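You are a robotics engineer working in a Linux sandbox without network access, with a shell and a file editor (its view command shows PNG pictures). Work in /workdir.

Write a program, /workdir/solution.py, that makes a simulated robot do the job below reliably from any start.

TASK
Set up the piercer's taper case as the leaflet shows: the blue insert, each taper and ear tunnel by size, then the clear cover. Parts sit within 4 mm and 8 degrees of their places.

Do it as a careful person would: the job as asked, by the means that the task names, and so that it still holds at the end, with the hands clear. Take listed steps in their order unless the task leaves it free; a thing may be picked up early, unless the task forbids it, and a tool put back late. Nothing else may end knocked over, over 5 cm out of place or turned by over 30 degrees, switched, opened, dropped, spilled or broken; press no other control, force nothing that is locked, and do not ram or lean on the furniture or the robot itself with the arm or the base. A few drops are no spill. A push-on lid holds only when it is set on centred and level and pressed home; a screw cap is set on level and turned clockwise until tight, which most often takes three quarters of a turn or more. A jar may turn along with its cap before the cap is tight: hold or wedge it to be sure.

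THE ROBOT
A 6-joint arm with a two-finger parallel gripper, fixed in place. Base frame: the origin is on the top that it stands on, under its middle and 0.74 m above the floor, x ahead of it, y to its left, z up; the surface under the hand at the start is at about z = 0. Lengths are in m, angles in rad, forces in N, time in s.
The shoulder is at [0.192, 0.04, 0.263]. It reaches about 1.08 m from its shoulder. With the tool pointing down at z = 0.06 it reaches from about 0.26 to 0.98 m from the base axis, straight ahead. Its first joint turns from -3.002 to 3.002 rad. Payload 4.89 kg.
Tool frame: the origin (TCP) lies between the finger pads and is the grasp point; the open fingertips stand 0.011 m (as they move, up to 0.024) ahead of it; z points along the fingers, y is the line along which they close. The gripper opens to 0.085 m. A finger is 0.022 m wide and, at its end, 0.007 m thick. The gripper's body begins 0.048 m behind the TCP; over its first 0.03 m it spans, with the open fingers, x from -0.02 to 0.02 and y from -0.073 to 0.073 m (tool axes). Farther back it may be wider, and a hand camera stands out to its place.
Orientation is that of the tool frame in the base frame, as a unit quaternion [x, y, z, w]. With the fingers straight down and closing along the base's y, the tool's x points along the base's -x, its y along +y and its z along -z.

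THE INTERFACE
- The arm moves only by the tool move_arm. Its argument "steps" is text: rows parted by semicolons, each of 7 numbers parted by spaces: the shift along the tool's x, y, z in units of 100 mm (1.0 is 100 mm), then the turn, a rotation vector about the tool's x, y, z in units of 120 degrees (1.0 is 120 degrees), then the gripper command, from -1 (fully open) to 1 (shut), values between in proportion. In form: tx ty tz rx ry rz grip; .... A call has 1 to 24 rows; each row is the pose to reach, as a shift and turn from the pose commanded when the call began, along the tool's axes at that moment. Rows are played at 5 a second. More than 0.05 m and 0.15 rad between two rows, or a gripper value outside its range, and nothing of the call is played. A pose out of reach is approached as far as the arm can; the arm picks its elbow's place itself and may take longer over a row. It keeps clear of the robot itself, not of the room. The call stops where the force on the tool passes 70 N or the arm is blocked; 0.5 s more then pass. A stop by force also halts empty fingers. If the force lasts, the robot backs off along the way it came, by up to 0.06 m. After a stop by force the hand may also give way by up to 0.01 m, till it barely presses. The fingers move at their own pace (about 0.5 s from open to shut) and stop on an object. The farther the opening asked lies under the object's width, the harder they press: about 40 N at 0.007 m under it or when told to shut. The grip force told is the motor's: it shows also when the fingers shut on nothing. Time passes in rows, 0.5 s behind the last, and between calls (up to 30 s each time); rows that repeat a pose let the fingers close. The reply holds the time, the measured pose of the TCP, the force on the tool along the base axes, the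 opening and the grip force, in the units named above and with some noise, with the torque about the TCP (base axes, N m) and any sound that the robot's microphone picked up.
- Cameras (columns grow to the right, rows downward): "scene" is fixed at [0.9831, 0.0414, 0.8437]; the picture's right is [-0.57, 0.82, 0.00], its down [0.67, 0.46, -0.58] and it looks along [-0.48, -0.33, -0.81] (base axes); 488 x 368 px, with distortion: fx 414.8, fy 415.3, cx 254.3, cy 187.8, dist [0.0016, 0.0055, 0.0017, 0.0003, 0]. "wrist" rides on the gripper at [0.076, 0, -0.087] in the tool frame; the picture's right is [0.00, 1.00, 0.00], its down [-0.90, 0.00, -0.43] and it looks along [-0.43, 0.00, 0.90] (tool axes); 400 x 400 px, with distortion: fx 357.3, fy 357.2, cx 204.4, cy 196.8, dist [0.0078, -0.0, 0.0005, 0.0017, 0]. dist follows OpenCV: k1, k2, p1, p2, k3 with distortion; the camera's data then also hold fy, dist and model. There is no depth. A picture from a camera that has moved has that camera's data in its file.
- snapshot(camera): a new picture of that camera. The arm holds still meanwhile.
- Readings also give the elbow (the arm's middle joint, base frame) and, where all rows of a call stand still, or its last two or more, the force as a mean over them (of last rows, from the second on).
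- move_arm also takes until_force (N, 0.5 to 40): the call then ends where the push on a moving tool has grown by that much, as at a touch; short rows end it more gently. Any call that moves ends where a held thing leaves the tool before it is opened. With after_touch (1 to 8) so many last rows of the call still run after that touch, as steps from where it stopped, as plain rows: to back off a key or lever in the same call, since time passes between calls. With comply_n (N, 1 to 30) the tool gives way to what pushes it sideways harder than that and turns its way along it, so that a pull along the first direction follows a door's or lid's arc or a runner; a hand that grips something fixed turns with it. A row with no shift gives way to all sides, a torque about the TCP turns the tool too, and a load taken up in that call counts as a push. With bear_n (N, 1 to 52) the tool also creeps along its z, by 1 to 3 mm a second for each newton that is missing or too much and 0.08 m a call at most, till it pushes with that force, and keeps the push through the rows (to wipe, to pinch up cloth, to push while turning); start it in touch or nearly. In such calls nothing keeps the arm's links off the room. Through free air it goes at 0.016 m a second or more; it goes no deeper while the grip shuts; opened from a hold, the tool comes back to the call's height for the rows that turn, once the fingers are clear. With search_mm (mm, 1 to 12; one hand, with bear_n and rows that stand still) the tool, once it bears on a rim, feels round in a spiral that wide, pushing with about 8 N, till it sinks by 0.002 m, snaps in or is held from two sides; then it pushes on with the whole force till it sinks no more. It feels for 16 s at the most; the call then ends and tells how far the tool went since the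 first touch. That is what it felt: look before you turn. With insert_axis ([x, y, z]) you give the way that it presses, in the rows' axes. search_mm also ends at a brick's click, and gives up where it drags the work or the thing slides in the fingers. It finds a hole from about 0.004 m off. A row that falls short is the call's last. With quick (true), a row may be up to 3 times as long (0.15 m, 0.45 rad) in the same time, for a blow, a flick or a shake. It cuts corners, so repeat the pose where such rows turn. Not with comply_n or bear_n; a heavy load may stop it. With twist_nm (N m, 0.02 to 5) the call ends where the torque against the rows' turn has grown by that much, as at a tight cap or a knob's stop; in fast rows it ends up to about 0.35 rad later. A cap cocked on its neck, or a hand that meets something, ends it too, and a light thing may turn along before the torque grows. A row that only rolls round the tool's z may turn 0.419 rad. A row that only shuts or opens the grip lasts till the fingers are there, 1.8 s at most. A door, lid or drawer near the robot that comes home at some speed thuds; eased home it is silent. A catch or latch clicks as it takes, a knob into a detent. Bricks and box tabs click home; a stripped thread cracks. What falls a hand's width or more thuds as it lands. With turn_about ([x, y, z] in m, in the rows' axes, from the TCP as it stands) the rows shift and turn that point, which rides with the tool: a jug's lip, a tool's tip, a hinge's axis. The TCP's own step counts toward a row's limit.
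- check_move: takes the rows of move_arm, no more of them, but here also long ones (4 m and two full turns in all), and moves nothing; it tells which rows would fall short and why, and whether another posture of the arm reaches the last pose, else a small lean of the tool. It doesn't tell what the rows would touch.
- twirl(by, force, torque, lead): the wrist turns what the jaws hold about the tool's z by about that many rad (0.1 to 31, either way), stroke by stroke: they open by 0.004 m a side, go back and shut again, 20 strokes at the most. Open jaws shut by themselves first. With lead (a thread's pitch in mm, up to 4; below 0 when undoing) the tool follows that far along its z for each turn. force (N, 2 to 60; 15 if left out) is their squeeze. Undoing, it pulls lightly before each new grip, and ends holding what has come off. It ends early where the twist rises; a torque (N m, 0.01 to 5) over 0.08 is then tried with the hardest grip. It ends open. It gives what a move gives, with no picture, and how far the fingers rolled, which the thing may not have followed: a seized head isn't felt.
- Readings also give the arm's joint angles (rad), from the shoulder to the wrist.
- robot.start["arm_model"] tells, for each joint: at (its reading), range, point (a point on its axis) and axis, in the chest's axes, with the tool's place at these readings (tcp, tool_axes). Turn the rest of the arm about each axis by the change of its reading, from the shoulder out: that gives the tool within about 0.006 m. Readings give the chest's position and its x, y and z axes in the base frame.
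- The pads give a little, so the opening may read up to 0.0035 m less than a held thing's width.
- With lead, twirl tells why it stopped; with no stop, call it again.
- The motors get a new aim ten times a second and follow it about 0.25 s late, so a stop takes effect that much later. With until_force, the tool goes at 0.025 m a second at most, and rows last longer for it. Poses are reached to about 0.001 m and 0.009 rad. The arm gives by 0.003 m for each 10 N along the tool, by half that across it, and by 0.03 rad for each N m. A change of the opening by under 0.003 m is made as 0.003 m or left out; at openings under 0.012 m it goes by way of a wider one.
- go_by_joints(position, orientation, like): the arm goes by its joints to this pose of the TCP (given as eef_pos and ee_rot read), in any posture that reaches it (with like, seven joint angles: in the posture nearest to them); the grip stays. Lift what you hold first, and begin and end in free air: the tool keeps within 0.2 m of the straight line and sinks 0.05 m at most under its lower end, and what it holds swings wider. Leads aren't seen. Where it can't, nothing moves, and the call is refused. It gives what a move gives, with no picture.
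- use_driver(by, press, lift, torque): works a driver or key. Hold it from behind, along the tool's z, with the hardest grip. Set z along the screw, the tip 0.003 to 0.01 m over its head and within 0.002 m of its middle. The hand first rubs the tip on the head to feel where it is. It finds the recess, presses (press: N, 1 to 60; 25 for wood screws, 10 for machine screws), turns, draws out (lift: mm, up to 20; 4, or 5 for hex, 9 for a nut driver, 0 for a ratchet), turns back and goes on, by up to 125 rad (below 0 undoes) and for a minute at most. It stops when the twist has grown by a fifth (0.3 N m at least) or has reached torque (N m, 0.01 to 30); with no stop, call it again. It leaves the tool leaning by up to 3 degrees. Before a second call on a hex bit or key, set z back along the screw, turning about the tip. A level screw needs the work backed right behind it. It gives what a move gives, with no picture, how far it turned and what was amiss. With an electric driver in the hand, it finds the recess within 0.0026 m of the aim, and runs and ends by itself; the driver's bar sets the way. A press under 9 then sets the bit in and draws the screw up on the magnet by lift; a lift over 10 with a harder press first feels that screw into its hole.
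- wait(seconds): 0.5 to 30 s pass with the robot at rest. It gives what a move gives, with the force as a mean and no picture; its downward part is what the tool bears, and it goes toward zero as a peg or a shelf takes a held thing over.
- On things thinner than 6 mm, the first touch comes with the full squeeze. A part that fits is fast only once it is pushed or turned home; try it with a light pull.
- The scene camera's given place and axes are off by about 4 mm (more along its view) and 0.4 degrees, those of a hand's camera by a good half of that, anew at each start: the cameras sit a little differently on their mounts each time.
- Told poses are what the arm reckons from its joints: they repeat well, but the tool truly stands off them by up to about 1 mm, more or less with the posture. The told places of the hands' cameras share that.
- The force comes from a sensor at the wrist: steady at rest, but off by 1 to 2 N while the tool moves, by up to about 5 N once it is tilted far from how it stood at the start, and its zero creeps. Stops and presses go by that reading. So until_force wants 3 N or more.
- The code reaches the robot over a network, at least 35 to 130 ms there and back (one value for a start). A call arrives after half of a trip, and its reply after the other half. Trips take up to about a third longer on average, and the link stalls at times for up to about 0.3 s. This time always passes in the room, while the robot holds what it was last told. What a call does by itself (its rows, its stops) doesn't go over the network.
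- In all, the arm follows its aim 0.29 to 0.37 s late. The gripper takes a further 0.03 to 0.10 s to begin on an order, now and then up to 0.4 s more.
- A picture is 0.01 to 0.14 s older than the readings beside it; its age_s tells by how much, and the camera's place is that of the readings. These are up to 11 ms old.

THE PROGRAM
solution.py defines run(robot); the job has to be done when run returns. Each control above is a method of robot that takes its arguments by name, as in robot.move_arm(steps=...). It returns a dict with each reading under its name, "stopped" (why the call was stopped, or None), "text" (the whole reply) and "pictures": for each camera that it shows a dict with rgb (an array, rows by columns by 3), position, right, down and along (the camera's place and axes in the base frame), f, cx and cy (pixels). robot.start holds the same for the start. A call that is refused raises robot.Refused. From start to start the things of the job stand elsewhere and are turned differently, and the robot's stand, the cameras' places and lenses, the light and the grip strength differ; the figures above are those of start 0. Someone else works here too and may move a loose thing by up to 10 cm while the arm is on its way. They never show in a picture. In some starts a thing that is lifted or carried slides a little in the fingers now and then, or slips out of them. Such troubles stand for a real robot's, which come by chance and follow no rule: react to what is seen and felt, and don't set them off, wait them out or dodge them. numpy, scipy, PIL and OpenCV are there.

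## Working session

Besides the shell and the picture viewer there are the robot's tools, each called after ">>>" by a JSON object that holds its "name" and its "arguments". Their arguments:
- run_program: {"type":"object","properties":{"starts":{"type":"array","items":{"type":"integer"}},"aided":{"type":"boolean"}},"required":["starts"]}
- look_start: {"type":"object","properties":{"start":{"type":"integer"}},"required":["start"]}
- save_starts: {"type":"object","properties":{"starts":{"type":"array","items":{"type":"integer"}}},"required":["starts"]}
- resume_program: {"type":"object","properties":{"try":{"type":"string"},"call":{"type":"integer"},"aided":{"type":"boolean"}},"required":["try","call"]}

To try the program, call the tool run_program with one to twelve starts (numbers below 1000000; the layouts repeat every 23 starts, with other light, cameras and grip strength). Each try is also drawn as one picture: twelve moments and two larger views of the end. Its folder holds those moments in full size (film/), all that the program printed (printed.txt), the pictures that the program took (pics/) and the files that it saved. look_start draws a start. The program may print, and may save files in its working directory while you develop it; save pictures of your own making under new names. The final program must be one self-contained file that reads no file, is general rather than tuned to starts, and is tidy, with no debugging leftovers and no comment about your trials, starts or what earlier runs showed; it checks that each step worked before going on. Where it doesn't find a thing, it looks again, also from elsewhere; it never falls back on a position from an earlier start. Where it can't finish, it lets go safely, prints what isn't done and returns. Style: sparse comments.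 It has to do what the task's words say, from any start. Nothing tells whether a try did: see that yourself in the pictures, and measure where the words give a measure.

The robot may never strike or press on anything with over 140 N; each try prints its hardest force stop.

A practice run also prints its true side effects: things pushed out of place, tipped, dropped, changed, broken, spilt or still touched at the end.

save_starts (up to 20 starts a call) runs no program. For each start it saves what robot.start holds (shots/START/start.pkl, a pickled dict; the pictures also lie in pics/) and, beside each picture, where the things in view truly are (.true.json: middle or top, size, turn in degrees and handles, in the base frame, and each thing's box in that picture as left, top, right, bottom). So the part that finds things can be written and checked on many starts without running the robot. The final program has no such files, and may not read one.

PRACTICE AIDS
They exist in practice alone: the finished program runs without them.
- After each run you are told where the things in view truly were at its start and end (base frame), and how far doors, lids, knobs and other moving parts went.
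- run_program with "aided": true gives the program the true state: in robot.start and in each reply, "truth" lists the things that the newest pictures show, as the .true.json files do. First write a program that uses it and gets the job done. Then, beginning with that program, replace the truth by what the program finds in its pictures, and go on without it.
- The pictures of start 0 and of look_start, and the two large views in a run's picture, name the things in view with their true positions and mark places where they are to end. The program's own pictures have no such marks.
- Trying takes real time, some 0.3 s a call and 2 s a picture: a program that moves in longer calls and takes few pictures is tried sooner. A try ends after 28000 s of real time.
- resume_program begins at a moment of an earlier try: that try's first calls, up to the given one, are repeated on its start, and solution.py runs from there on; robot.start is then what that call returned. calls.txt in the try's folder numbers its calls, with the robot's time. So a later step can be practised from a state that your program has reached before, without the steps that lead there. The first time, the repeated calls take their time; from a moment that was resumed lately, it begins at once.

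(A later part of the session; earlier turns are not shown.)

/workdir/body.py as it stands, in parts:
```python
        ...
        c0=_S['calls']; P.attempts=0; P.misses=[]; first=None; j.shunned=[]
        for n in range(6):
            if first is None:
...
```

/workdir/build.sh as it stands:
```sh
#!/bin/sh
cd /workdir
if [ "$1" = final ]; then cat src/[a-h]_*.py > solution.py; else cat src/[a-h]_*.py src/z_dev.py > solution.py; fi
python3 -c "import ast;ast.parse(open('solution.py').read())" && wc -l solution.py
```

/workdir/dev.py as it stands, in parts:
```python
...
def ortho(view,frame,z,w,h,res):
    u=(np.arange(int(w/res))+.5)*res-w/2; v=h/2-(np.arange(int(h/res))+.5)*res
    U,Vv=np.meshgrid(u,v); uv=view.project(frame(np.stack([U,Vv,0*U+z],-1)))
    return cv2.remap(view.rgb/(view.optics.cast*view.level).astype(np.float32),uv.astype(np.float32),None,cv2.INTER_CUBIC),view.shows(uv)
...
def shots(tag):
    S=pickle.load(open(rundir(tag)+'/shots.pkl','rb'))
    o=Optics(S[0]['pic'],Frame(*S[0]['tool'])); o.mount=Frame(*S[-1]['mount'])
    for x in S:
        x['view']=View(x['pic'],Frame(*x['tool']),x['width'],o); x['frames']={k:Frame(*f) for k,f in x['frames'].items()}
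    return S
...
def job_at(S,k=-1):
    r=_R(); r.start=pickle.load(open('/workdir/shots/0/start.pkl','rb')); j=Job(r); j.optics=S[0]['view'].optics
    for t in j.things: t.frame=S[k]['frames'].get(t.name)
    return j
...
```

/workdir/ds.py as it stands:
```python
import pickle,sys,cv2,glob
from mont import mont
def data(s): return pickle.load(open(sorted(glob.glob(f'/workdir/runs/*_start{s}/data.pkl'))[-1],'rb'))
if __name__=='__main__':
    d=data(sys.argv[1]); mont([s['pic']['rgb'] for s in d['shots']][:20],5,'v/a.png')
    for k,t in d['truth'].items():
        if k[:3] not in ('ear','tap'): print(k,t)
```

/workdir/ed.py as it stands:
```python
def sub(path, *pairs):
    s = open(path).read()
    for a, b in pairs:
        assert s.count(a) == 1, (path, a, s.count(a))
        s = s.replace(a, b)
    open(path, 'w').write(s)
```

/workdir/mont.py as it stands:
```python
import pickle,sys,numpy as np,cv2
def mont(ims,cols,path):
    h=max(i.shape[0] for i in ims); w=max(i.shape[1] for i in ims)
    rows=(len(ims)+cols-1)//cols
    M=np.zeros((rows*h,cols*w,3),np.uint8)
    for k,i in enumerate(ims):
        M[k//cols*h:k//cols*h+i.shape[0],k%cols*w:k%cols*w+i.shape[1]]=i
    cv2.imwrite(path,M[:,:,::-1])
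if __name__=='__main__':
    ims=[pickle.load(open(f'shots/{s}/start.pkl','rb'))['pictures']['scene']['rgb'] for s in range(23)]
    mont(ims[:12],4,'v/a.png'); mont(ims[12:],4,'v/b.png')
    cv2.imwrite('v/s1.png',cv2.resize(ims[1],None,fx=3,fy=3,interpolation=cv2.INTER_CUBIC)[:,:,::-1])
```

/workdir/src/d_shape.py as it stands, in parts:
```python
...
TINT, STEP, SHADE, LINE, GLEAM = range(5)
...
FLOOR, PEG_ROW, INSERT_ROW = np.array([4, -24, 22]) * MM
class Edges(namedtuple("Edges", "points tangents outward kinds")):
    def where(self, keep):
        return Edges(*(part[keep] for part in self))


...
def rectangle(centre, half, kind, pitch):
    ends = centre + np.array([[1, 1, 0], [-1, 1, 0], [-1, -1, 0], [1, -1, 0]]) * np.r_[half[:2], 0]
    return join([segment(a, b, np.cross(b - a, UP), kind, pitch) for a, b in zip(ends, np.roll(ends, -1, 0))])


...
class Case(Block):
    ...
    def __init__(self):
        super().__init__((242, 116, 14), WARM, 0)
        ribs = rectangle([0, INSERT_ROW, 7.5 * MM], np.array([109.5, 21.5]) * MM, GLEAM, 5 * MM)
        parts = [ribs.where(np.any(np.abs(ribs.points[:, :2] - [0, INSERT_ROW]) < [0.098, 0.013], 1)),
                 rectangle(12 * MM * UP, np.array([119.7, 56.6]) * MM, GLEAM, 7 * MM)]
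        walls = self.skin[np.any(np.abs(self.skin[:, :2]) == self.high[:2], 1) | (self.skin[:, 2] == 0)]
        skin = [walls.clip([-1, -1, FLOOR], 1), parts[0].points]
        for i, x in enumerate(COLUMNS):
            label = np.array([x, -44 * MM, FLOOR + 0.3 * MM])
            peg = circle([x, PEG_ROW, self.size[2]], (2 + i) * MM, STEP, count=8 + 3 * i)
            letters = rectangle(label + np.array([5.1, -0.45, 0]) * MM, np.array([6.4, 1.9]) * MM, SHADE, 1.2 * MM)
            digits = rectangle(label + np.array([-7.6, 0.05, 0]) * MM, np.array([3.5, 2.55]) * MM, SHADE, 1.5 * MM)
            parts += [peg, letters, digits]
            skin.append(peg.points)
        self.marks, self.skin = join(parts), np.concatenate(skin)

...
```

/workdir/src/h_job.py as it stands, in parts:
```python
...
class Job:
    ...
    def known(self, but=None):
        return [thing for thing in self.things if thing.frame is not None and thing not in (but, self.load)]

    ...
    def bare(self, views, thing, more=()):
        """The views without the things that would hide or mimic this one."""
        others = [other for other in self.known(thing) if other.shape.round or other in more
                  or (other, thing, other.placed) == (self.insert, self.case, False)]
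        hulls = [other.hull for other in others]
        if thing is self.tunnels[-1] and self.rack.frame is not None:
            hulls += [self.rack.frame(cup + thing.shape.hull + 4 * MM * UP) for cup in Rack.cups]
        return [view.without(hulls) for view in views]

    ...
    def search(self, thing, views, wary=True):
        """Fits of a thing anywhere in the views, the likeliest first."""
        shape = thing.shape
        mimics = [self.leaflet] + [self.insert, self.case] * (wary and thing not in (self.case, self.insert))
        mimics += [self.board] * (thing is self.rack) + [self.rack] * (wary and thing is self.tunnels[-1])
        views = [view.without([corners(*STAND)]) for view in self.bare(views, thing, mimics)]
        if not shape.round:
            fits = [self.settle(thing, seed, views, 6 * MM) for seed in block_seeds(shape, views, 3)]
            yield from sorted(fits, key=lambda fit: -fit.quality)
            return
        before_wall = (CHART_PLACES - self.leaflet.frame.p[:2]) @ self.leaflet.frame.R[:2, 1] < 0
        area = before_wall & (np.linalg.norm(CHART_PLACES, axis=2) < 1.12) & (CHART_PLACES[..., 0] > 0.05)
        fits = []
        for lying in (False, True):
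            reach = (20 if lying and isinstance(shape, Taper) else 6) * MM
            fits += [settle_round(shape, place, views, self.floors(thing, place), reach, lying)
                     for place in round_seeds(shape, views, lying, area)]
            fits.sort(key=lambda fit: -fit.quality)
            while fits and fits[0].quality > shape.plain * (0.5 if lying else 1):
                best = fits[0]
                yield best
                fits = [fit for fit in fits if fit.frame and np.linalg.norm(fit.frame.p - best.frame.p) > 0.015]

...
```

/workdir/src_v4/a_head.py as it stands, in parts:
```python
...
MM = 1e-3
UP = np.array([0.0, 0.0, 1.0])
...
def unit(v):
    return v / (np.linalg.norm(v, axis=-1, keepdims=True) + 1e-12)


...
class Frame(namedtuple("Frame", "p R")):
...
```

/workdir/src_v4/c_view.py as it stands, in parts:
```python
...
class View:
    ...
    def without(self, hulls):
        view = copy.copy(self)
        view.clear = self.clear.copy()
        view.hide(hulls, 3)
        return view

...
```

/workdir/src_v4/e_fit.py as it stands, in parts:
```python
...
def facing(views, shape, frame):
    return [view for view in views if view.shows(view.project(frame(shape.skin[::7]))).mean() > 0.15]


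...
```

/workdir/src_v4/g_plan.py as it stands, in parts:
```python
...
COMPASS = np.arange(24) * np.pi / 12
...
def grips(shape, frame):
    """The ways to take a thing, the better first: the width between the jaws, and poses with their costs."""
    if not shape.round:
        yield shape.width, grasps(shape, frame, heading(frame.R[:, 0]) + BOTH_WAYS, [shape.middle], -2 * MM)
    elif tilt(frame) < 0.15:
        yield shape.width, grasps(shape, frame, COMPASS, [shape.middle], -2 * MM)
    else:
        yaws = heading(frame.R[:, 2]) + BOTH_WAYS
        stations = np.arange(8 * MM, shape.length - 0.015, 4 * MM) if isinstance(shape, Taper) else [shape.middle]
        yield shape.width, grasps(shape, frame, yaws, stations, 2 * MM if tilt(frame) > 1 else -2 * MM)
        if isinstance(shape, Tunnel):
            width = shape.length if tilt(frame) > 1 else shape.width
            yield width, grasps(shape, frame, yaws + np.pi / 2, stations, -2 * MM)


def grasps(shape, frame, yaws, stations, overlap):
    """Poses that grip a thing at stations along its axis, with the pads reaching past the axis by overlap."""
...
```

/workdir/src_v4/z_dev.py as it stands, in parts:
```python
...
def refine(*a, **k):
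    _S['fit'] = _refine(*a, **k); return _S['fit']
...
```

```bash
cd /workdir && awk -F'[][]' '($2>=1165&&$2<=1230)||($2>=2360&&$2<=2410)' runs/025_start90/log.txt | grep -v " settle\|search\|track cover\|TROUBLE\|survey\|way \|install\|FAILED\|chose nothing" | cut -c1-170 | head -50;  awk -F'[][]' '($2>=751&&$2<=833)||($2>=874&&$2<=963)' runs/025_start90/log.txt | grep "settle\|search\|survey" | cut -c1-130 | head -50
```

```text
[1170] located 14 mm ear tunnel (645.8,-205.9,12.0) tilt 0 err [0.8 0.1 0. ] true tilt 0
[1176]  located 14 mm ear tunnel (645.7,-205.9,12.0) tilt 0 err [0.7 0.1 0. ] true tilt 0
[1178]  pick 14 mm ear tunnel t=2134.2 cpu=124
[1178]   chose (648.1,-203.5,31.5) yaw -135 lean 15 gap 0.0
[1181]   track 14 mm ear tunnel True q 0.64 (645.2,-206.4,12.0) tilt 0 err [ 0.2 -0.4  0. ] true tilt 0
[1183]   feel 6 off [-0.3  0.   3.1] mrad [4.  0.7 0.3] F [0.2, -0.1, -0.4] T [-0.01, 0.04, -0.02]
[1190]  located 14 mm ear tunnel (645.8,-205.9,12.0) tilt 0 err [0.8 0.1 0. ] true tilt 0
[1194]  pick 14 mm ear tunnel t=2176.4 cpu=130
[1194]   chose (647.4,-204.3,31.0) yaw 45 lean -10 gap 0.0
[1198]   track 14 mm ear tunnel True q 0.60 (645.8,-205.8,12.0) tilt 0 err [0.8 0.2 0. ] true tilt 0
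[1200]   feel 6 off [-0.4 -0.1  3.7] mrad [-0.3 -1.3  0.9] F [-0.2, -0.3, 0.5] T [0.04, 0.07, -0.07]
[1207]  located 14 mm ear tunnel (645.8,-205.9,12.0) tilt 0 err [0.8 0.1 0. ] true tilt 0
[1209]  pick 14 mm ear tunnel t=2214.4 cpu=135
[1209]   chose (647.4,-204.3,31.0) yaw -135 lean 10 gap 0.0
[1212]   track 14 mm ear tunnel True q 0.61 (645.3,-206.3,12.0) tilt 0 err [ 0.3 -0.3  0. ] true tilt 0
[1214]   feel 6 off [-0.6  0.4  3.8] mrad [-0.7  3.1 -1.7] F [-1.0, 0.7, 0.3] T [0.02, 0.01, -0.04]
[1221]  located 14 mm ear tunnel (645.6,-205.8,12.0) tilt 0 err [0.6 0.2 0. ] true tilt 0
[1223]  pick 14 mm ear tunnel t=2245.8 cpu=141
[1223]   chose (648.0,-203.5,31.5) yaw 45 lean -15 gap 0.1
[1226]   track 14 mm ear tunnel True q 0.59 (645.9,-205.5,12.0) tilt 0 err [0.9 0.5 0. ] true tilt 0
[1228]   feel 6 off [-0.1  0.2  2.2] mrad [-2.8  6.4  2.3] F [-1.0, 1.6, 4.1] T [-0.04, 0.16, -0.08]
[1229]   TRUTH case moved [0.607, -0.231, 0.007] -> [0.611, -0.234, 0.007] tilt 0
[1229]   TRUTH insert moved [0.608, -0.253, 0.012] -> [0.612, -0.256, 0.012] tilt 0
[1229]   TRUTH 10 mm taper moved [0.696, -0.25, 0.039] -> [0.703, -0.258, 0.039] tilt 9
[1229]   TRUTH 10 mm ear tunnel moved [0.695, -0.205, 0.012] -> [0.699, -0.209, 0.012] tilt 0
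[1229]   TRUTH 12 mm taper moved [0.665, -0.251, 0.04] -> [0.668, -0.255, 0.04] tilt 0
[1229]   TRUTH 12 mm ear tunnel moved [0.543, -0.206, 0.011] -> [0.547, -0.209, 0.011] tilt 90
[1229]   TRUTH 14 mm taper moved [0.63, -0.253, 0.042] -> [0.634, -0.256, 0.042] tilt 0
[1229]   TRUTH 16 mm taper moved [0.596, -0.253, 0.043] -> [0.599, -0.257, 0.043] tilt 0
[1229]   TRUTH 18 mm taper moved [0.559, -0.253, 0.045] -> [0.563, -0.256, 0.045] tilt 0
[1229]   TRUTH 20 mm taper moved [0.523, -0.253, 0.046] -> [0.526, -0.257, 0.046] tilt 0
[1229]   opening 0.0 -> 16.9 40.8
[1229]  place 14 mm ear tunnel t=2264.3 cpu=146
[1229]   chose (630.3,-210.3,33.9) yaw -89 lean -15 gap 6.5
[2363] located 20 mm ear tunnel (658.7,-191.5,12.0) tilt 0 err [0.7 0.5 0. ] true tilt 0
[2369]  located 20 mm ear tunnel (658.6,-191.2,12.0) tilt 0 err [0.6 0.8 0. ] true tilt 0
[2371]  pick 20 mm ear tunnel t=4365.1 cpu=264
[2371]   chose (658.6,-191.2,29.2) yaw -105 lean 0 gap 1.1
[2374]   track 20 mm ear tunnel True q 0.47 (658.3,-191.9,12.0) tilt 0 err [0.3 0.1 0. ] true tilt 0
[2376]   feel 6 off [-0.4 -0.2  6.2] mrad [ 1.6  1.2 -0.8] F [-0.5, -0.5, 2.4] T [0.1, 0.04, -0.02]
[2383]  located 20 mm ear tunnel (658.8,-191.4,12.0) tilt 0 err [0.8 0.6 0. ] true tilt 0
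[2387]  pick 20 mm ear tunnel t=4405.7 cpu=269
[2387]   chose (658.8,-191.4,29.2) yaw 75 lean 0 gap 1.2
[2391]   track 20 mm ear tunnel True q 0.66 (658.7,-190.9,12.0) tilt 0 err [0.7 1.1 0. ] true tilt 0
[2393]   feel 6 off [-0.  -0.4  5.8] mrad [-6.8  2.3 -3.6] F [0.2, -0.2, 2.5] T [0.01, 0.04, -0.03]
[2400]  located 20 mm ear tunnel (658.8,-191.4,12.0) tilt 0 err [0.8 0.6 0. ] true tilt 0
[2402]  pick 20 mm ear tunnel t=4444.1 cpu=274
[2402]   chose (658.8,-191.4,29.2) yaw -105 lean 0 gap 1.3
[2405]   track 20 mm ear tunnel True q 0.50 (658.4,-191.9,12.0) tilt 0 err [0.4 0.1 0. ] true tilt 0
[2407]   feel 6 off [0.8 0.3 6. ] mrad [-0.5  7.2 -0.8] F [-0.6, -0.7, 2.5] T [0.06, 0.03, 0.01]
[758]  settle 12 mm ear tunnel q 0.37 (546.0,-207.2,12.4) tilt 13 err [ 3.  -0.2  1.4] true tilt 90
[764] survey t=1433.3 cpu=64
[787] search 12 mm ear tunnel q 0.29 (220.4,-551.6,8.1) tilt 91 err [-322.6 -344.6   -2.9] true tilt 90 cpu=66
[793]  settle 12 mm ear tunnel q 0.22 (214.4,-551.2,5.8) tilt 92 err [-328.6 -344.2   -5.2] true tilt 90
[793] search 12 mm ear tunnel q 0.27 (261.4,-548.8,7.5) tilt 90 err [-281.6 -341.8   -3.5] true tilt 90 cpu=67
[799]  settle 12 mm ear tunnel q 0.18 (260.1,-551.9,7.8) tilt 96 err [-282.9 -344.9   -3.2] true tilt 90
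[799] search 12 mm ear tunnel q 0.24 (236.0,-534.1,7.3) tilt 90 err [-307.  -327.1   -3.7] true tilt 90 cpu=67
[805]  settle 12 mm ear tunnel q 0.27 (235.0,-532.5,7.3) tilt 90 err [-308.  -325.5   -3.7] true tilt 90
[805] survey t=1494.6 cpu=67
[827] search 12 mm ear tunnel q 0.63 (535.8,-267.1,26.7) tilt 78 err [ -7.2 -60.1  15.7] true tilt 90 cpu=71
[833]  settle 12 mm ear tunnel q 0.54 (526.9,-265.3,26.6) tilt 91 err [-16.1 -58.3  15.6] true tilt 90
[880]   settle 12 mm ear tunnel q 0.42 (524.8,-263.7,13.4) tilt 76 err [-18.2 -56.7   2.4] true tilt 90
[887]  survey t=1640.8 cpu=76
[910]  search 12 mm ear tunnel q 0.29 (260.9,-555.4,7.4) tilt 92 err [-282.1 -348.4   -3.6] true tilt 90 cpu=79
[917]   settle 12 mm ear tunnel q 0.21 (261.4,-554.4,9.3) tilt 93 err [-281.6 -347.4   -1.7] true tilt 90
[917]  search 12 mm ear tunnel q 0.28 (220.6,-547.3,8.0) tilt 90 err [-322.4 -340.3   -3. ] true tilt 90 cpu=79
[923]   settle 12 mm ear tunnel q 0.22 (228.1,-539.5,7.5) tilt 90 err [-314.9 -332.5   -3.5] true tilt 90
[923]  search 12 mm ear tunnel q 0.28 (248.4,-533.4,10.5) tilt 37 err [-294.6 -326.4   -0.5] true tilt 90 cpu=80
[929]   settle 12 mm ear tunnel q 0.25 (241.4,-536.3,8.0) tilt 0 err [-301.6 -329.3   -3. ] true tilt 90
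[929]  search 12 mm ear tunnel q 0.27 (235.5,-534.8,7.5) tilt 91 err [-307.5 -327.8   -3.5] true tilt 90 cpu=80
[935]   settle 12 mm ear tunnel q 0.22 (230.8,-539.0,7.6) tilt 88 err [-312.2 -332.    -3.4] true tilt 90
[935]  survey t=1716.7 cpu=80
[957]  search 12 mm ear tunnel q 0.64 (709.9,-260.0,12.7) tilt 80 err [166.9 -53.    1.7] true tilt 90 cpu=85
[963]   settle 12 mm ear tunnel q 0.63 (707.7,-250.7,12.3) tilt 88 err [164.7 -43.7   1.3] true tilt 90
```

```bash
cd /workdir; python3 - <<'E'
from dev import *
X=shots('023_start90'); 
# ortho views of the empty case at several heights
C=[x for x in X if 'calibrate' in x['stack']]
f=X[-1]['frames']['case']; f=[x for x in X if 'pick' in x['stack']][0]['frames']['case']
ims=[]
for x in C[:4]:
    o,m=ortho(x['view'],f@Frame(np.array([.075,0,0]),np.eye(3)),.004,.12,.13,.00027)
    ims.append((np.clip(o*130,0,255)).astype(np.uint8))
mont(ims,4,'m.png')
E
```

```text
(no output)
```

View /workdir/m.png

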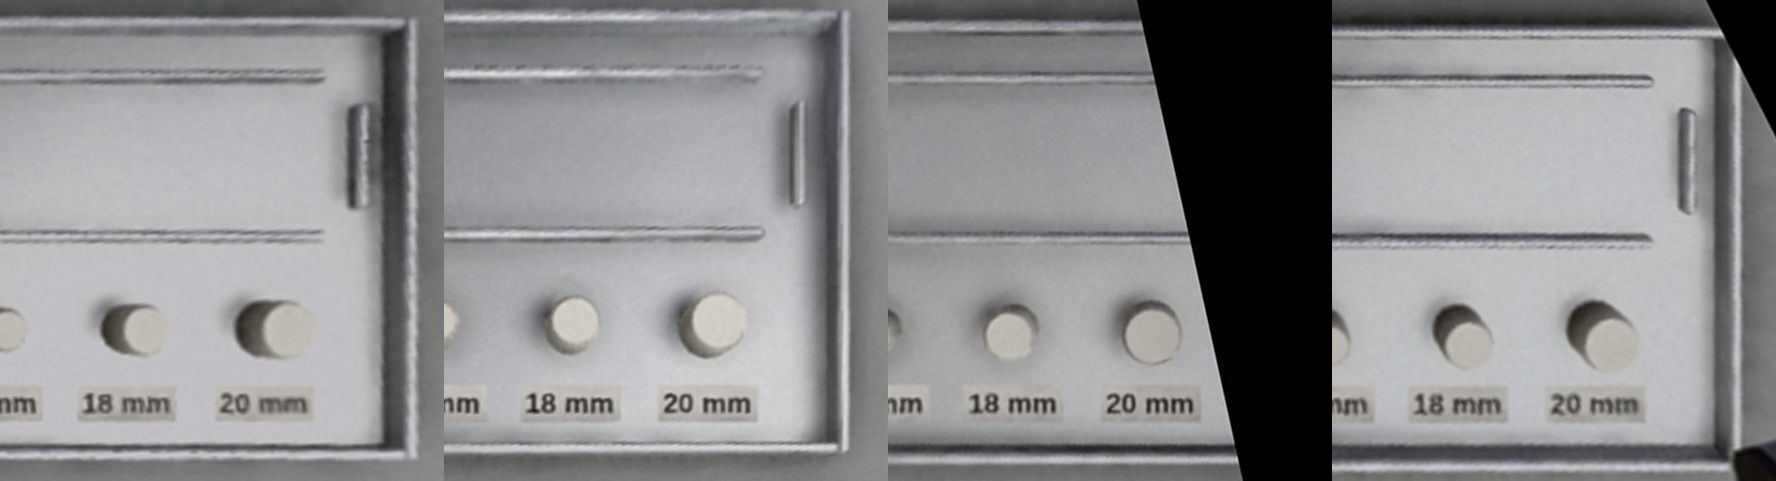

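```bash
cd /workdir && python3 - <<'E'
from ed import sub
sub('src/d_shape.py',
('''        ribs = rectangle([0, INSERT_ROW, 7.5 * MM], np.array([109.5, 21.5]) * MM, GLEAM, 5 * MM)
        parts = [ribs.where(np.any(np.abs(ribs.points[:, :2] - [0, INSERT_ROW]) < [0.098, 0.013], 1)),
                 rectangle(12 * MM * UP, np.array([119.7, 56.6]) * MM, GLEAM, 7 * MM)]
        walls = self.skin[np.any(np.abs(self.skin[:, :2]) == self.high[:2], 1) | (self.skin[:, 2] == 0)]
        skin = [walls.clip([-1, -1, FLOOR], 1), parts[0].points]
''','''        ribs = rectangle([0, INSERT_ROW, 7.5 * MM], np.array([109.5, 21.5]) * MM, GLEAM, 5 * MM)
        ribs = ribs.where(np.any(np.abs(ribs.points[:, :2] - [0, INSERT_ROW]) < [0.098, 0.013], 1))
        rim = rectangle(12 * MM * UP, np.array([119.7, 56.6]) * MM, GLEAM, 7 * MM)
        parts, floor = [ribs, rim], self.skin[self.skin[:, 2] == 0] + FLOOR * UP
        skin = [floor, ribs.points + 1.5 * MM * (unit(ribs.outward) + UP)]
        skin += [rim.points + side * unit(rim.outward) for side in (-1.5 * MM, 1.5 * MM)]
'''))
sub('src/g_plan.py',
("grasps(shape, frame, COMPASS, [shape.middle], -2 * MM)","grasps(shape, frame, COMPASS, [shape.middle], -4 * MM)"))
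sub('src/h_job.py',
('''        hulls = [other.hull for other in others]
''','''        hulls = [other.hull for other in others]
        if thing.shape.round and thing.shape.tint == self.insert.shape.tint and self.insert in self.known():
            hulls.append(self.insert.hull)
'''),
('''        mimics = [self.leaflet] + [self.insert, self.case] * (wary and thing not in (self.case, self.insert))
''','''        plain = not shape.tint.pure and thing is not self.case
        mimics = [self.leaflet] + [self.insert, self.case] * (wary and plain)
'''))
E
grep -n "self.bare(" src/h_job.py
```

```text
179:        views = [view.without([corners(*STAND)]) for view in self.bare(views, thing, mimics)]
216:            fit = self.settle(thing, guess, self.bare(self.inspect(thing, guess), thing), 9 * MM)
273:        views = self.bare(views, thing)
429:        views = facing(self.bare(views, part), part.shape, part.goal)
```

```bash
cd /workdir && cat t24.py; cat > t27.py <<'E'
from dev import *
res={}
for d in sorted(glob.glob('runs/023_*')+glob.glob('runs/020_*'))[::2]:
    X=shots(d.split('/')[-1])
    for name in ('12 mm taper','12 mm ear tunnel'):
        for tag,cond in (('confirm',lambda x:'confirm' in x['stack'] and name not in x['placed'] and name.replace('12','10') in x['placed']),('review',lambda x:'review' in x['stack'] and 'locate' not in x['stack'] and 'confirm' not in x['stack']),('absent',lambda x:'confirm' in x['stack'] and name.replace('12','10') not in x['placed'] and (('taper' in name and 'insert' in x['placed']) or '20 mm taper' in x['placed']))):
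            I=[i for i,x in enumerate(X) if cond(x)][:3]
            if len(I)<3: continue
            j=job_at(X,I[-1]); P={t.name:t for t in j.things}[name]; V=[X[i]['view'] for i in I]
            q=[]
            for masked in (0,1):
                vs=j.bare(V,P) if masked else [v.without([o.hull for o in j.known(P) if o.shape.round]) for v in V]
                vs=facing(vs,P.shape,P.goal); f=refine(P.shape,P.goal,vs,(1,1,.5,3,3,3),reaches=(3,2,1.5)); q.append(f.quality)
            res.setdefault((name,tag),[]).append(q)
for k,v in res.items(): print(k); print(np.array(v).T)
E
python3 t27.py
```

```text
from dev import *
import collections
D=collections.defaultdict(list)
for d in sorted(glob.glob('runs/01[58]_*')):
    tag=d[5:]
    if tag in('018_start2','018_start17','018_start21'): continue
    X=shots(tag); groups=[]
    for k,x in enumerate(X):
        if 'confirm' in x['stack']:
            if groups and groups[-1][-1]==k-1 and len(groups[-1])<3: groups[-1].append(k)
            else: groups.append([k])
    for g in groups:
        if g[-1]+1>=len(X): continue
        j=job_at(X,g[-1]+1); V=[X[k]['view'] for k in g]; tr=X[g[-1]]['truth']
        if 'cover' in X[g[-1]+1]['placed'] or 'insert' not in X[g[0]]['placed']: continue
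        c=np.mean([v.camera([0,0,.22]) for v in V],0)
        for t in j.tapers+j.tunnels:
            if t.name not in tr or np.linalg.norm((t.goal.p-c)[:2])>.075: continue
            there=np.linalg.norm(t.goal(t.shape.length/2*UP)-tr[t.name]['centre'])<.004
            W=facing(j.bare(V,t),t.shape,t.goal)
            fit=refine(t.shape,t.goal,W,(1,1,.5,3,3,3),reaches=(3,2,1.5))
            D[t.name,there].append(round(float(fit.quality),2))
        for v in V: v.layers={}
for k in sorted(D):
    v=sorted(D[k]); print(k,len(v),v[:4],v[len(v)//2],v[-4:])
('12 mm taper', 'confirm')
[[0.4  0.44 0.31 0.32 0.45 0.33 0.44 0.33 0.47 0.44 0.38 0.3 ]
 [0.52 0.53 0.51 0.46 0.54 0.51 0.55 0.49 0.54 0.51 0.49 0.51]]
('12 mm taper', 'review')
[[0.42 0.53 0.33 0.42 0.53 0.5  0.43 0.51 0.51 0.38 0.43]
 [0.47 0.53 0.48 0.5  0.52 0.53 0.54 0.53 0.53 0.5  0.52]]
('12 mm taper', 'absent')
[[-0.23 -0.47 -0.3  -0.44 -0.28 -0.29 -0.25 -0.31 -0.25 -0.32 -0.24 -0.25]
 [-0.   -0.   -0.   -0.   -0.    0.   -0.    0.   -0.    0.    0.   -0.  ]]
('12 mm ear tunnel', 'confirm')
[[0.74 0.76 0.73 0.69 0.69 0.7  0.77 0.72 0.77 0.73 0.72 0.73]
 [0.74 0.76 0.73 0.69 0.69 0.7  0.77 0.72 0.77 0.73 0.72 0.73]]
('12 mm ear tunnel', 'review')
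[[0.71 0.71 0.72 0.66 0.68 0.71 0.75 0.7  0.68 0.64 0.68]
 [0.71 0.71 0.72 0.66 0.68 0.71 0.75 0.7  0.68 0.64 0.68]]
('12 mm ear tunnel', 'absent')
[[ 0.04 -0.   -0.07  0.01  0.1   0.02  0.07 -0.04 -0.05  0.06 -0.06 -0.07]
 [ 0.04 -0.   -0.07  0.01  0.1   0.02  0.07 -0.04 -0.05  0.06 -0.06 -0.07]]
```

```bash
cd /workdir && (echo "SEED=2; N=3; PARTS=j.tapers"; sed 's/range(6):/range(4):/' drops.py) > body.py && python3 mkresume.py 023_start83 78 body.py
```

```text
1633 solution.py
resume 023_start83 at 77
```

>>> {"name": "resume_program", "arguments": {"try": "023_start83", "call": 77, "aided": true}}

```text
start 83: the program ran to its end; ended at 3669 s after 1792 calls; force stops 0; side effects: wj taper pink on the floor; picture: runs/026_start83/film.png
truly, at the start (base frame, m): taper case middle [0.579, -0.073, 0.007], turned -65.0 degrees; taper insert middle [0.551, -0.332, 0.008], turned -30.0 degrees; taper middle [0.842, -0.174, 0.041], turned 177.0 degrees; ear tunnel middle [0.339, -0.242, 0.014], turned -169.0 degrees; taper middle [0.783, -0.229, 0.042], turned 177.0 degrees; ear tunnel middle [0.435, -0.035, 0.008], turned -107.0 degrees; taper middle [0.894, -0.235, 0.044], turned 177.0 degrees; ear tunnel middle [0.265, -0.061, 0.008], turned -115.0 degrees; taper middle [0.898, -0.178, 0.045], turned 177.0 degrees; ear tunnel middle [0.286, -0.253, 0.014], turned -169.0 degrees; taper middle [0.839, -0.232, 0.047], turned 177.0 degrees; ear tunnel middle [0.403, -0.229, 0.014], turned 144.0 degrees; taper middle [0.74, -0.072, 0.042], turned -96.0 degrees; ear tunnel middle [0.357, -0.02, 0.008], turned 37.0 degrees; case cover middle [0.267, -0.399, 0.058], turned 179.0 degrees; leaflet middle [0.693, -0.529, 0.133], turned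 179.0 degrees
truly, at the end (base frame, m): taper case middle [0.583, -0.073, 0.007], turned -66.0 degrees; taper insert middle [0.603, -0.065, 0.012], turned -67.0 degrees; taper middle [0.569, 0.016, 0.039], turned 62.0 degrees; ear tunnel middle [0.339, -0.242, 0.014], turned -169.0 degrees; taper middle [0.581, -0.012, 0.04], turned 12.0 degrees; ear tunnel middle [0.435, -0.035, 0.008], turned -107.0 degrees; taper middle [0.554, -0.12, 0.012], turned -164.0 degrees; ear tunnel middle [0.265, -0.061, 0.008], turned -115.0 degrees; taper middle [0.608, -0.077, 0.043], turned -121.0 degrees; ear tunnel middle [0.286, -0.253, 0.014], turned -169.0 degrees; ear tunnel middle [0.403, -0.229, 0.014], turned 144.0 degrees; taper middle [0.638, -0.144, 0.046], turned 168.0 degrees; ear tunnel middle [0.357, -0.02, 0.008], turned 37.0 degrees; case cover middle [0.267, -0.399, 0.058], turned 179.0 degrees; drying rack middle [0.84, -0.203, 0.009], turned 177.0 degrees; drip board middle [0.334, -0.216, 0.003], turned -169.0 degrees
```

```bash
cd /workdir && grep "DROP\|FAILED\|Error\|STOP" runs/026_start83/log.txt | cut -c1-200
```

```text
[125] FAILED something is in the way
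[140] FAILED something is in the way
[210] DROP 10 mm taper [-57.2 -28.2] call 94 landed at [-34.1 -44.8  14. ] tilt 81 yaw 51.0 -> ok 4
[304] DROP 10 mm taper [-97.9  14. ] call 226 landed at [-197.3   17.     6. ] tilt 90 yaw -84.0 -> ok 2
[397] DROP 10 mm taper [ 54.9 -43.7] call 320 landed at [-18.8 -80.6   6. ] tilt 90 yaw 114.0 -> ok 2
[449] FAILED the 12 mm taper was not gripped
[465] FAILED the load slipped
[517] DROP 12 mm taper [-54.  22.] call 415 landed at [-44.4 -45.5  11. ] tilt 90 yaw -85.0 -> ok 3
[526] FAILED the 12 mm taper is no longer where it was
[536] FAILED the 12 mm taper is no longer where it was
[546] FAILED the 12 mm taper is no longer where it was
[597] FAILED something is in the way
[612] FAILED something is in the way
[627] FAILED something is in the way
[642] FAILED something is in the way
[642] DROP 14 mm taper [ 14.9 -49. ] call 565 landed at [ 35.3 -41.7  12. ] tilt 90 yaw -92.0 -> STUCK at [ 35.3 -41.7  12. ] tilt 90 yaw -92.0 4
[736] DROP 16 mm taper [ 40.6 -10.8] call 660 landed at [ 75.5 -36.8  15. ] tilt 85 yaw 34.0 -> ok 2
[799] FAILED the 16 mm taper was not found
[863] FAILED the 16 mm taper was not found
[930] FAILED the 16 mm taper is no longer where it was
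[1042] DROP 18 mm taper [32.  65.4] call 948 landed at [-6.1 25.7 29. ] tilt 91 yaw 176.0 -> ok 3
[1190] DROP 18 mm taper [-26.  -43.8] call 1111 landed at [-73.8  28.5  29. ] tilt 90 yaw -175.0 -> ok 2
[1375] FAILED the 18 mm taper was not found
[1433] FAILED the 18 mm taper was not found
[1491] FAILED the 18 mm taper was not found
[1548] FAILED the 18 mm taper was not found
[1548] DROP 18 mm taper [-37.    1.5] call 1259 landed at [ 218.9  550.6 -730. ] tilt 90 yaw -88.0 -> STUCK at [ 218.9  550.6 -730. ] tilt 90 yaw -88.0 4
[1560] FAILED there is no free way
[1580] FAILED there is no free way
[1682] DROP 20 mm taper [-94.3 -55.4] call 1605 landed at [-220.3  -27.8    9. ] tilt 99 yaw -98.0 -> ok 2
[1776] DROP 20 mm taper [-71.5  53.8] call 1698 landed at [-172.6   25.4   11. ] tilt 90 yaw -77.0 -> ok 2
[1869] DROP 20 mm taper [83.8 20.2] call 1792 landed at [ 62.7 118.8  11. ] tilt 90 yaw -150.0 -> ok 2
```

```bash
cd /workdir && awk -F'[][]' '($2>=100&&$2<=160)||($2>=430&&$2<=470)||($2>=580&&$2<=642)||($2>=1548&&$2<=1590)' runs/026_start83/log.txt | grep "chose (\|feel\|located.*taper\|opening 0\|way None\|STOP" | cut -c1-150 | head -60
```

```text
[112] located 10 mm taper (524.1,-61.7,14.3) tilt 81 err [ 0.1 -0.7  0.3] true tilt 81
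[118]  located 10 mm taper (529.6,-55.8,13.2) tilt 80 err [ 5.6  5.2 -0.8] true tilt 81
[120]   chose (520.9,-65.1,31.8) yaw 47 lean 35 gap 0.0
[125]   feel 6 off [ 0.3 -0.2  6.2] mrad [ 5.9 -5.  -5.4] F [0.2, 1.1, 0.5] T [-0.13, -0.09, -0.08]
[132]  located 10 mm taper (529.6,-55.5,12.7) tilt 84 err [ 5.6  5.5 -1.3] true tilt 81
[134]   chose (521.0,-65.0,31.9) yaw 48 lean 35 gap 0.1
[140]   feel 6 off [0.3 0.  6.3] mrad [ 1.9  1.5 -3.5] F [-0.4, 0.6, 0.6] T [-0.08, -0.04, -0.05]
[159]  located 10 mm taper (524.4,-61.6,13.8) tilt 81 err [ 0.4 -0.6 -0.2] true tilt 81
[433] located 12 mm taper (518.9,-52.3,11.4) tilt 91 err [-0.1 -0.3  0.4] true tilt 90
[439]  located 12 mm taper (518.9,-52.3,11.3) tilt 92 err [-0.1 -0.3  0.3] true tilt 90
[441]   chose (512.5,-41.4,33.1) yaw 120 lean 35 gap 1.2
[447]   opening 0.0 -> 16.7 37.8
[456]  located 12 mm taper (519.1,-52.4,10.4) tilt 89 err [ 0.1 -0.4 -0.6] true tilt 90
[458]   chose (511.5,-37.7,31.6) yaw 117 lean 35 gap 0.5
[464]   opening 0.0 -> 15.7 38.1
[464]  chose (538.5,-270.7,22.9) yaw -30 lean -54 gap 10.3
[465] chose (541.4,-300.0,22.9) yaw 0 lean -54 gap 10.3
[470] feel 4 off [0.  0.4 2.4] mrad [-3.6 -4.7 -1.8] F [0.5, 0.7, -0.1] T [-0.06, 0.19, 0.13]
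[584] located 14 mm taper (557.7,-122.0,12.3) tilt 90 err [0.7 0.  0.3] true tilt 90
[590]  located 14 mm taper (557.6,-122.0,11.9) tilt 90 err [ 0.6 -0.  -0.1] true tilt 90
[592]   chose (556.4,-119.3,32.9) yaw 114 lean 30 gap -1.9
[597]   feel 6 off [ 0.6 -0.4  5.5] mrad [-2.  -3.3  7.9] F [0.5, 1.1, 0.7] T [-0.13, -0.04, 0.05]
[604]  located 14 mm taper (557.6,-122.1,12.0) tilt 89 err [ 0.6 -0.1 -0. ] true tilt 90
[606]   chose (556.4,-119.4,32.6) yaw 113 lean 30 gap -2.1
[612]   feel 6 off [ 0.3 -0.3  5.8] mrad [-2.2 -2.7 -1.5] F [0.4, 1.3, 0.7] T [-0.16, -0.07, 0.05]
[619]  located 14 mm taper (557.7,-122.0,12.1) tilt 90 err [ 0.7 -0.   0.1] true tilt 90
[621]   chose (550.1,-104.6,33.1) yaw 114 lean 30 gap -2.7
[627]   feel 6 off [0.5 0.4 7.3] mrad [ 4.9 -2.5 -4.5] F [0.4, 0.5, 0.5] T [-0.12, -0.03, 0.07]
[634]  located 14 mm taper (557.7,-122.1,11.9) tilt 90 err [ 0.7 -0.1 -0.1] true tilt 90
[636]   chose (556.5,-119.3,32.9) yaw 113 lean 30 gap -1.8
[642]   feel 6 off [ 0.8 -0.   5.4] mrad [-3.2 -1.8  1.4] F [1.1, 1.2, 1.1] T [-0.08, -0.02, 0.04]
[1554] located 20 mm taper (740.7,-72.7,41.6) tilt 0 err [ 0.7 -0.7 -0.4] true tilt 0
[1554]  chose (740.7,-72.7,41.3) yaw 150 lean 0 gap 31.3
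[1560]  opening 0.0 -> 21.6 37.8
[1560] way None
[1560] chose (539.8,-279.9,41.1) yaw -30 lean 0 gap 31.2
[1566] feel 4 off [0.6 0.1 1.7] mrad [-1.9  1.   4.7] F [0.3, -0.9, 0.2] T [0.18, 0.04, 0.01]
[1574] located 20 mm taper (540.4,-279.6,41.6) tilt 0 err [ 0.4 -0.6 -0.4] true tilt 0
[1574]  chose (540.4,-279.6,41.3) yaw -210 lean 0 gap 31.3
[1580]  opening 0.0 -> 21.6 37.9
[1580] way None
[1580] chose (539.9,-279.8,42.3) yaw -60 lean -0 gap 32.3
[1585] feel 4 off [ 0.4 -0.5  1.8] mrad [ 3.7 -3.8 -4.4] F [0.1, -1.4, 0.1] T [0.26, 0.02, 0.0]
```

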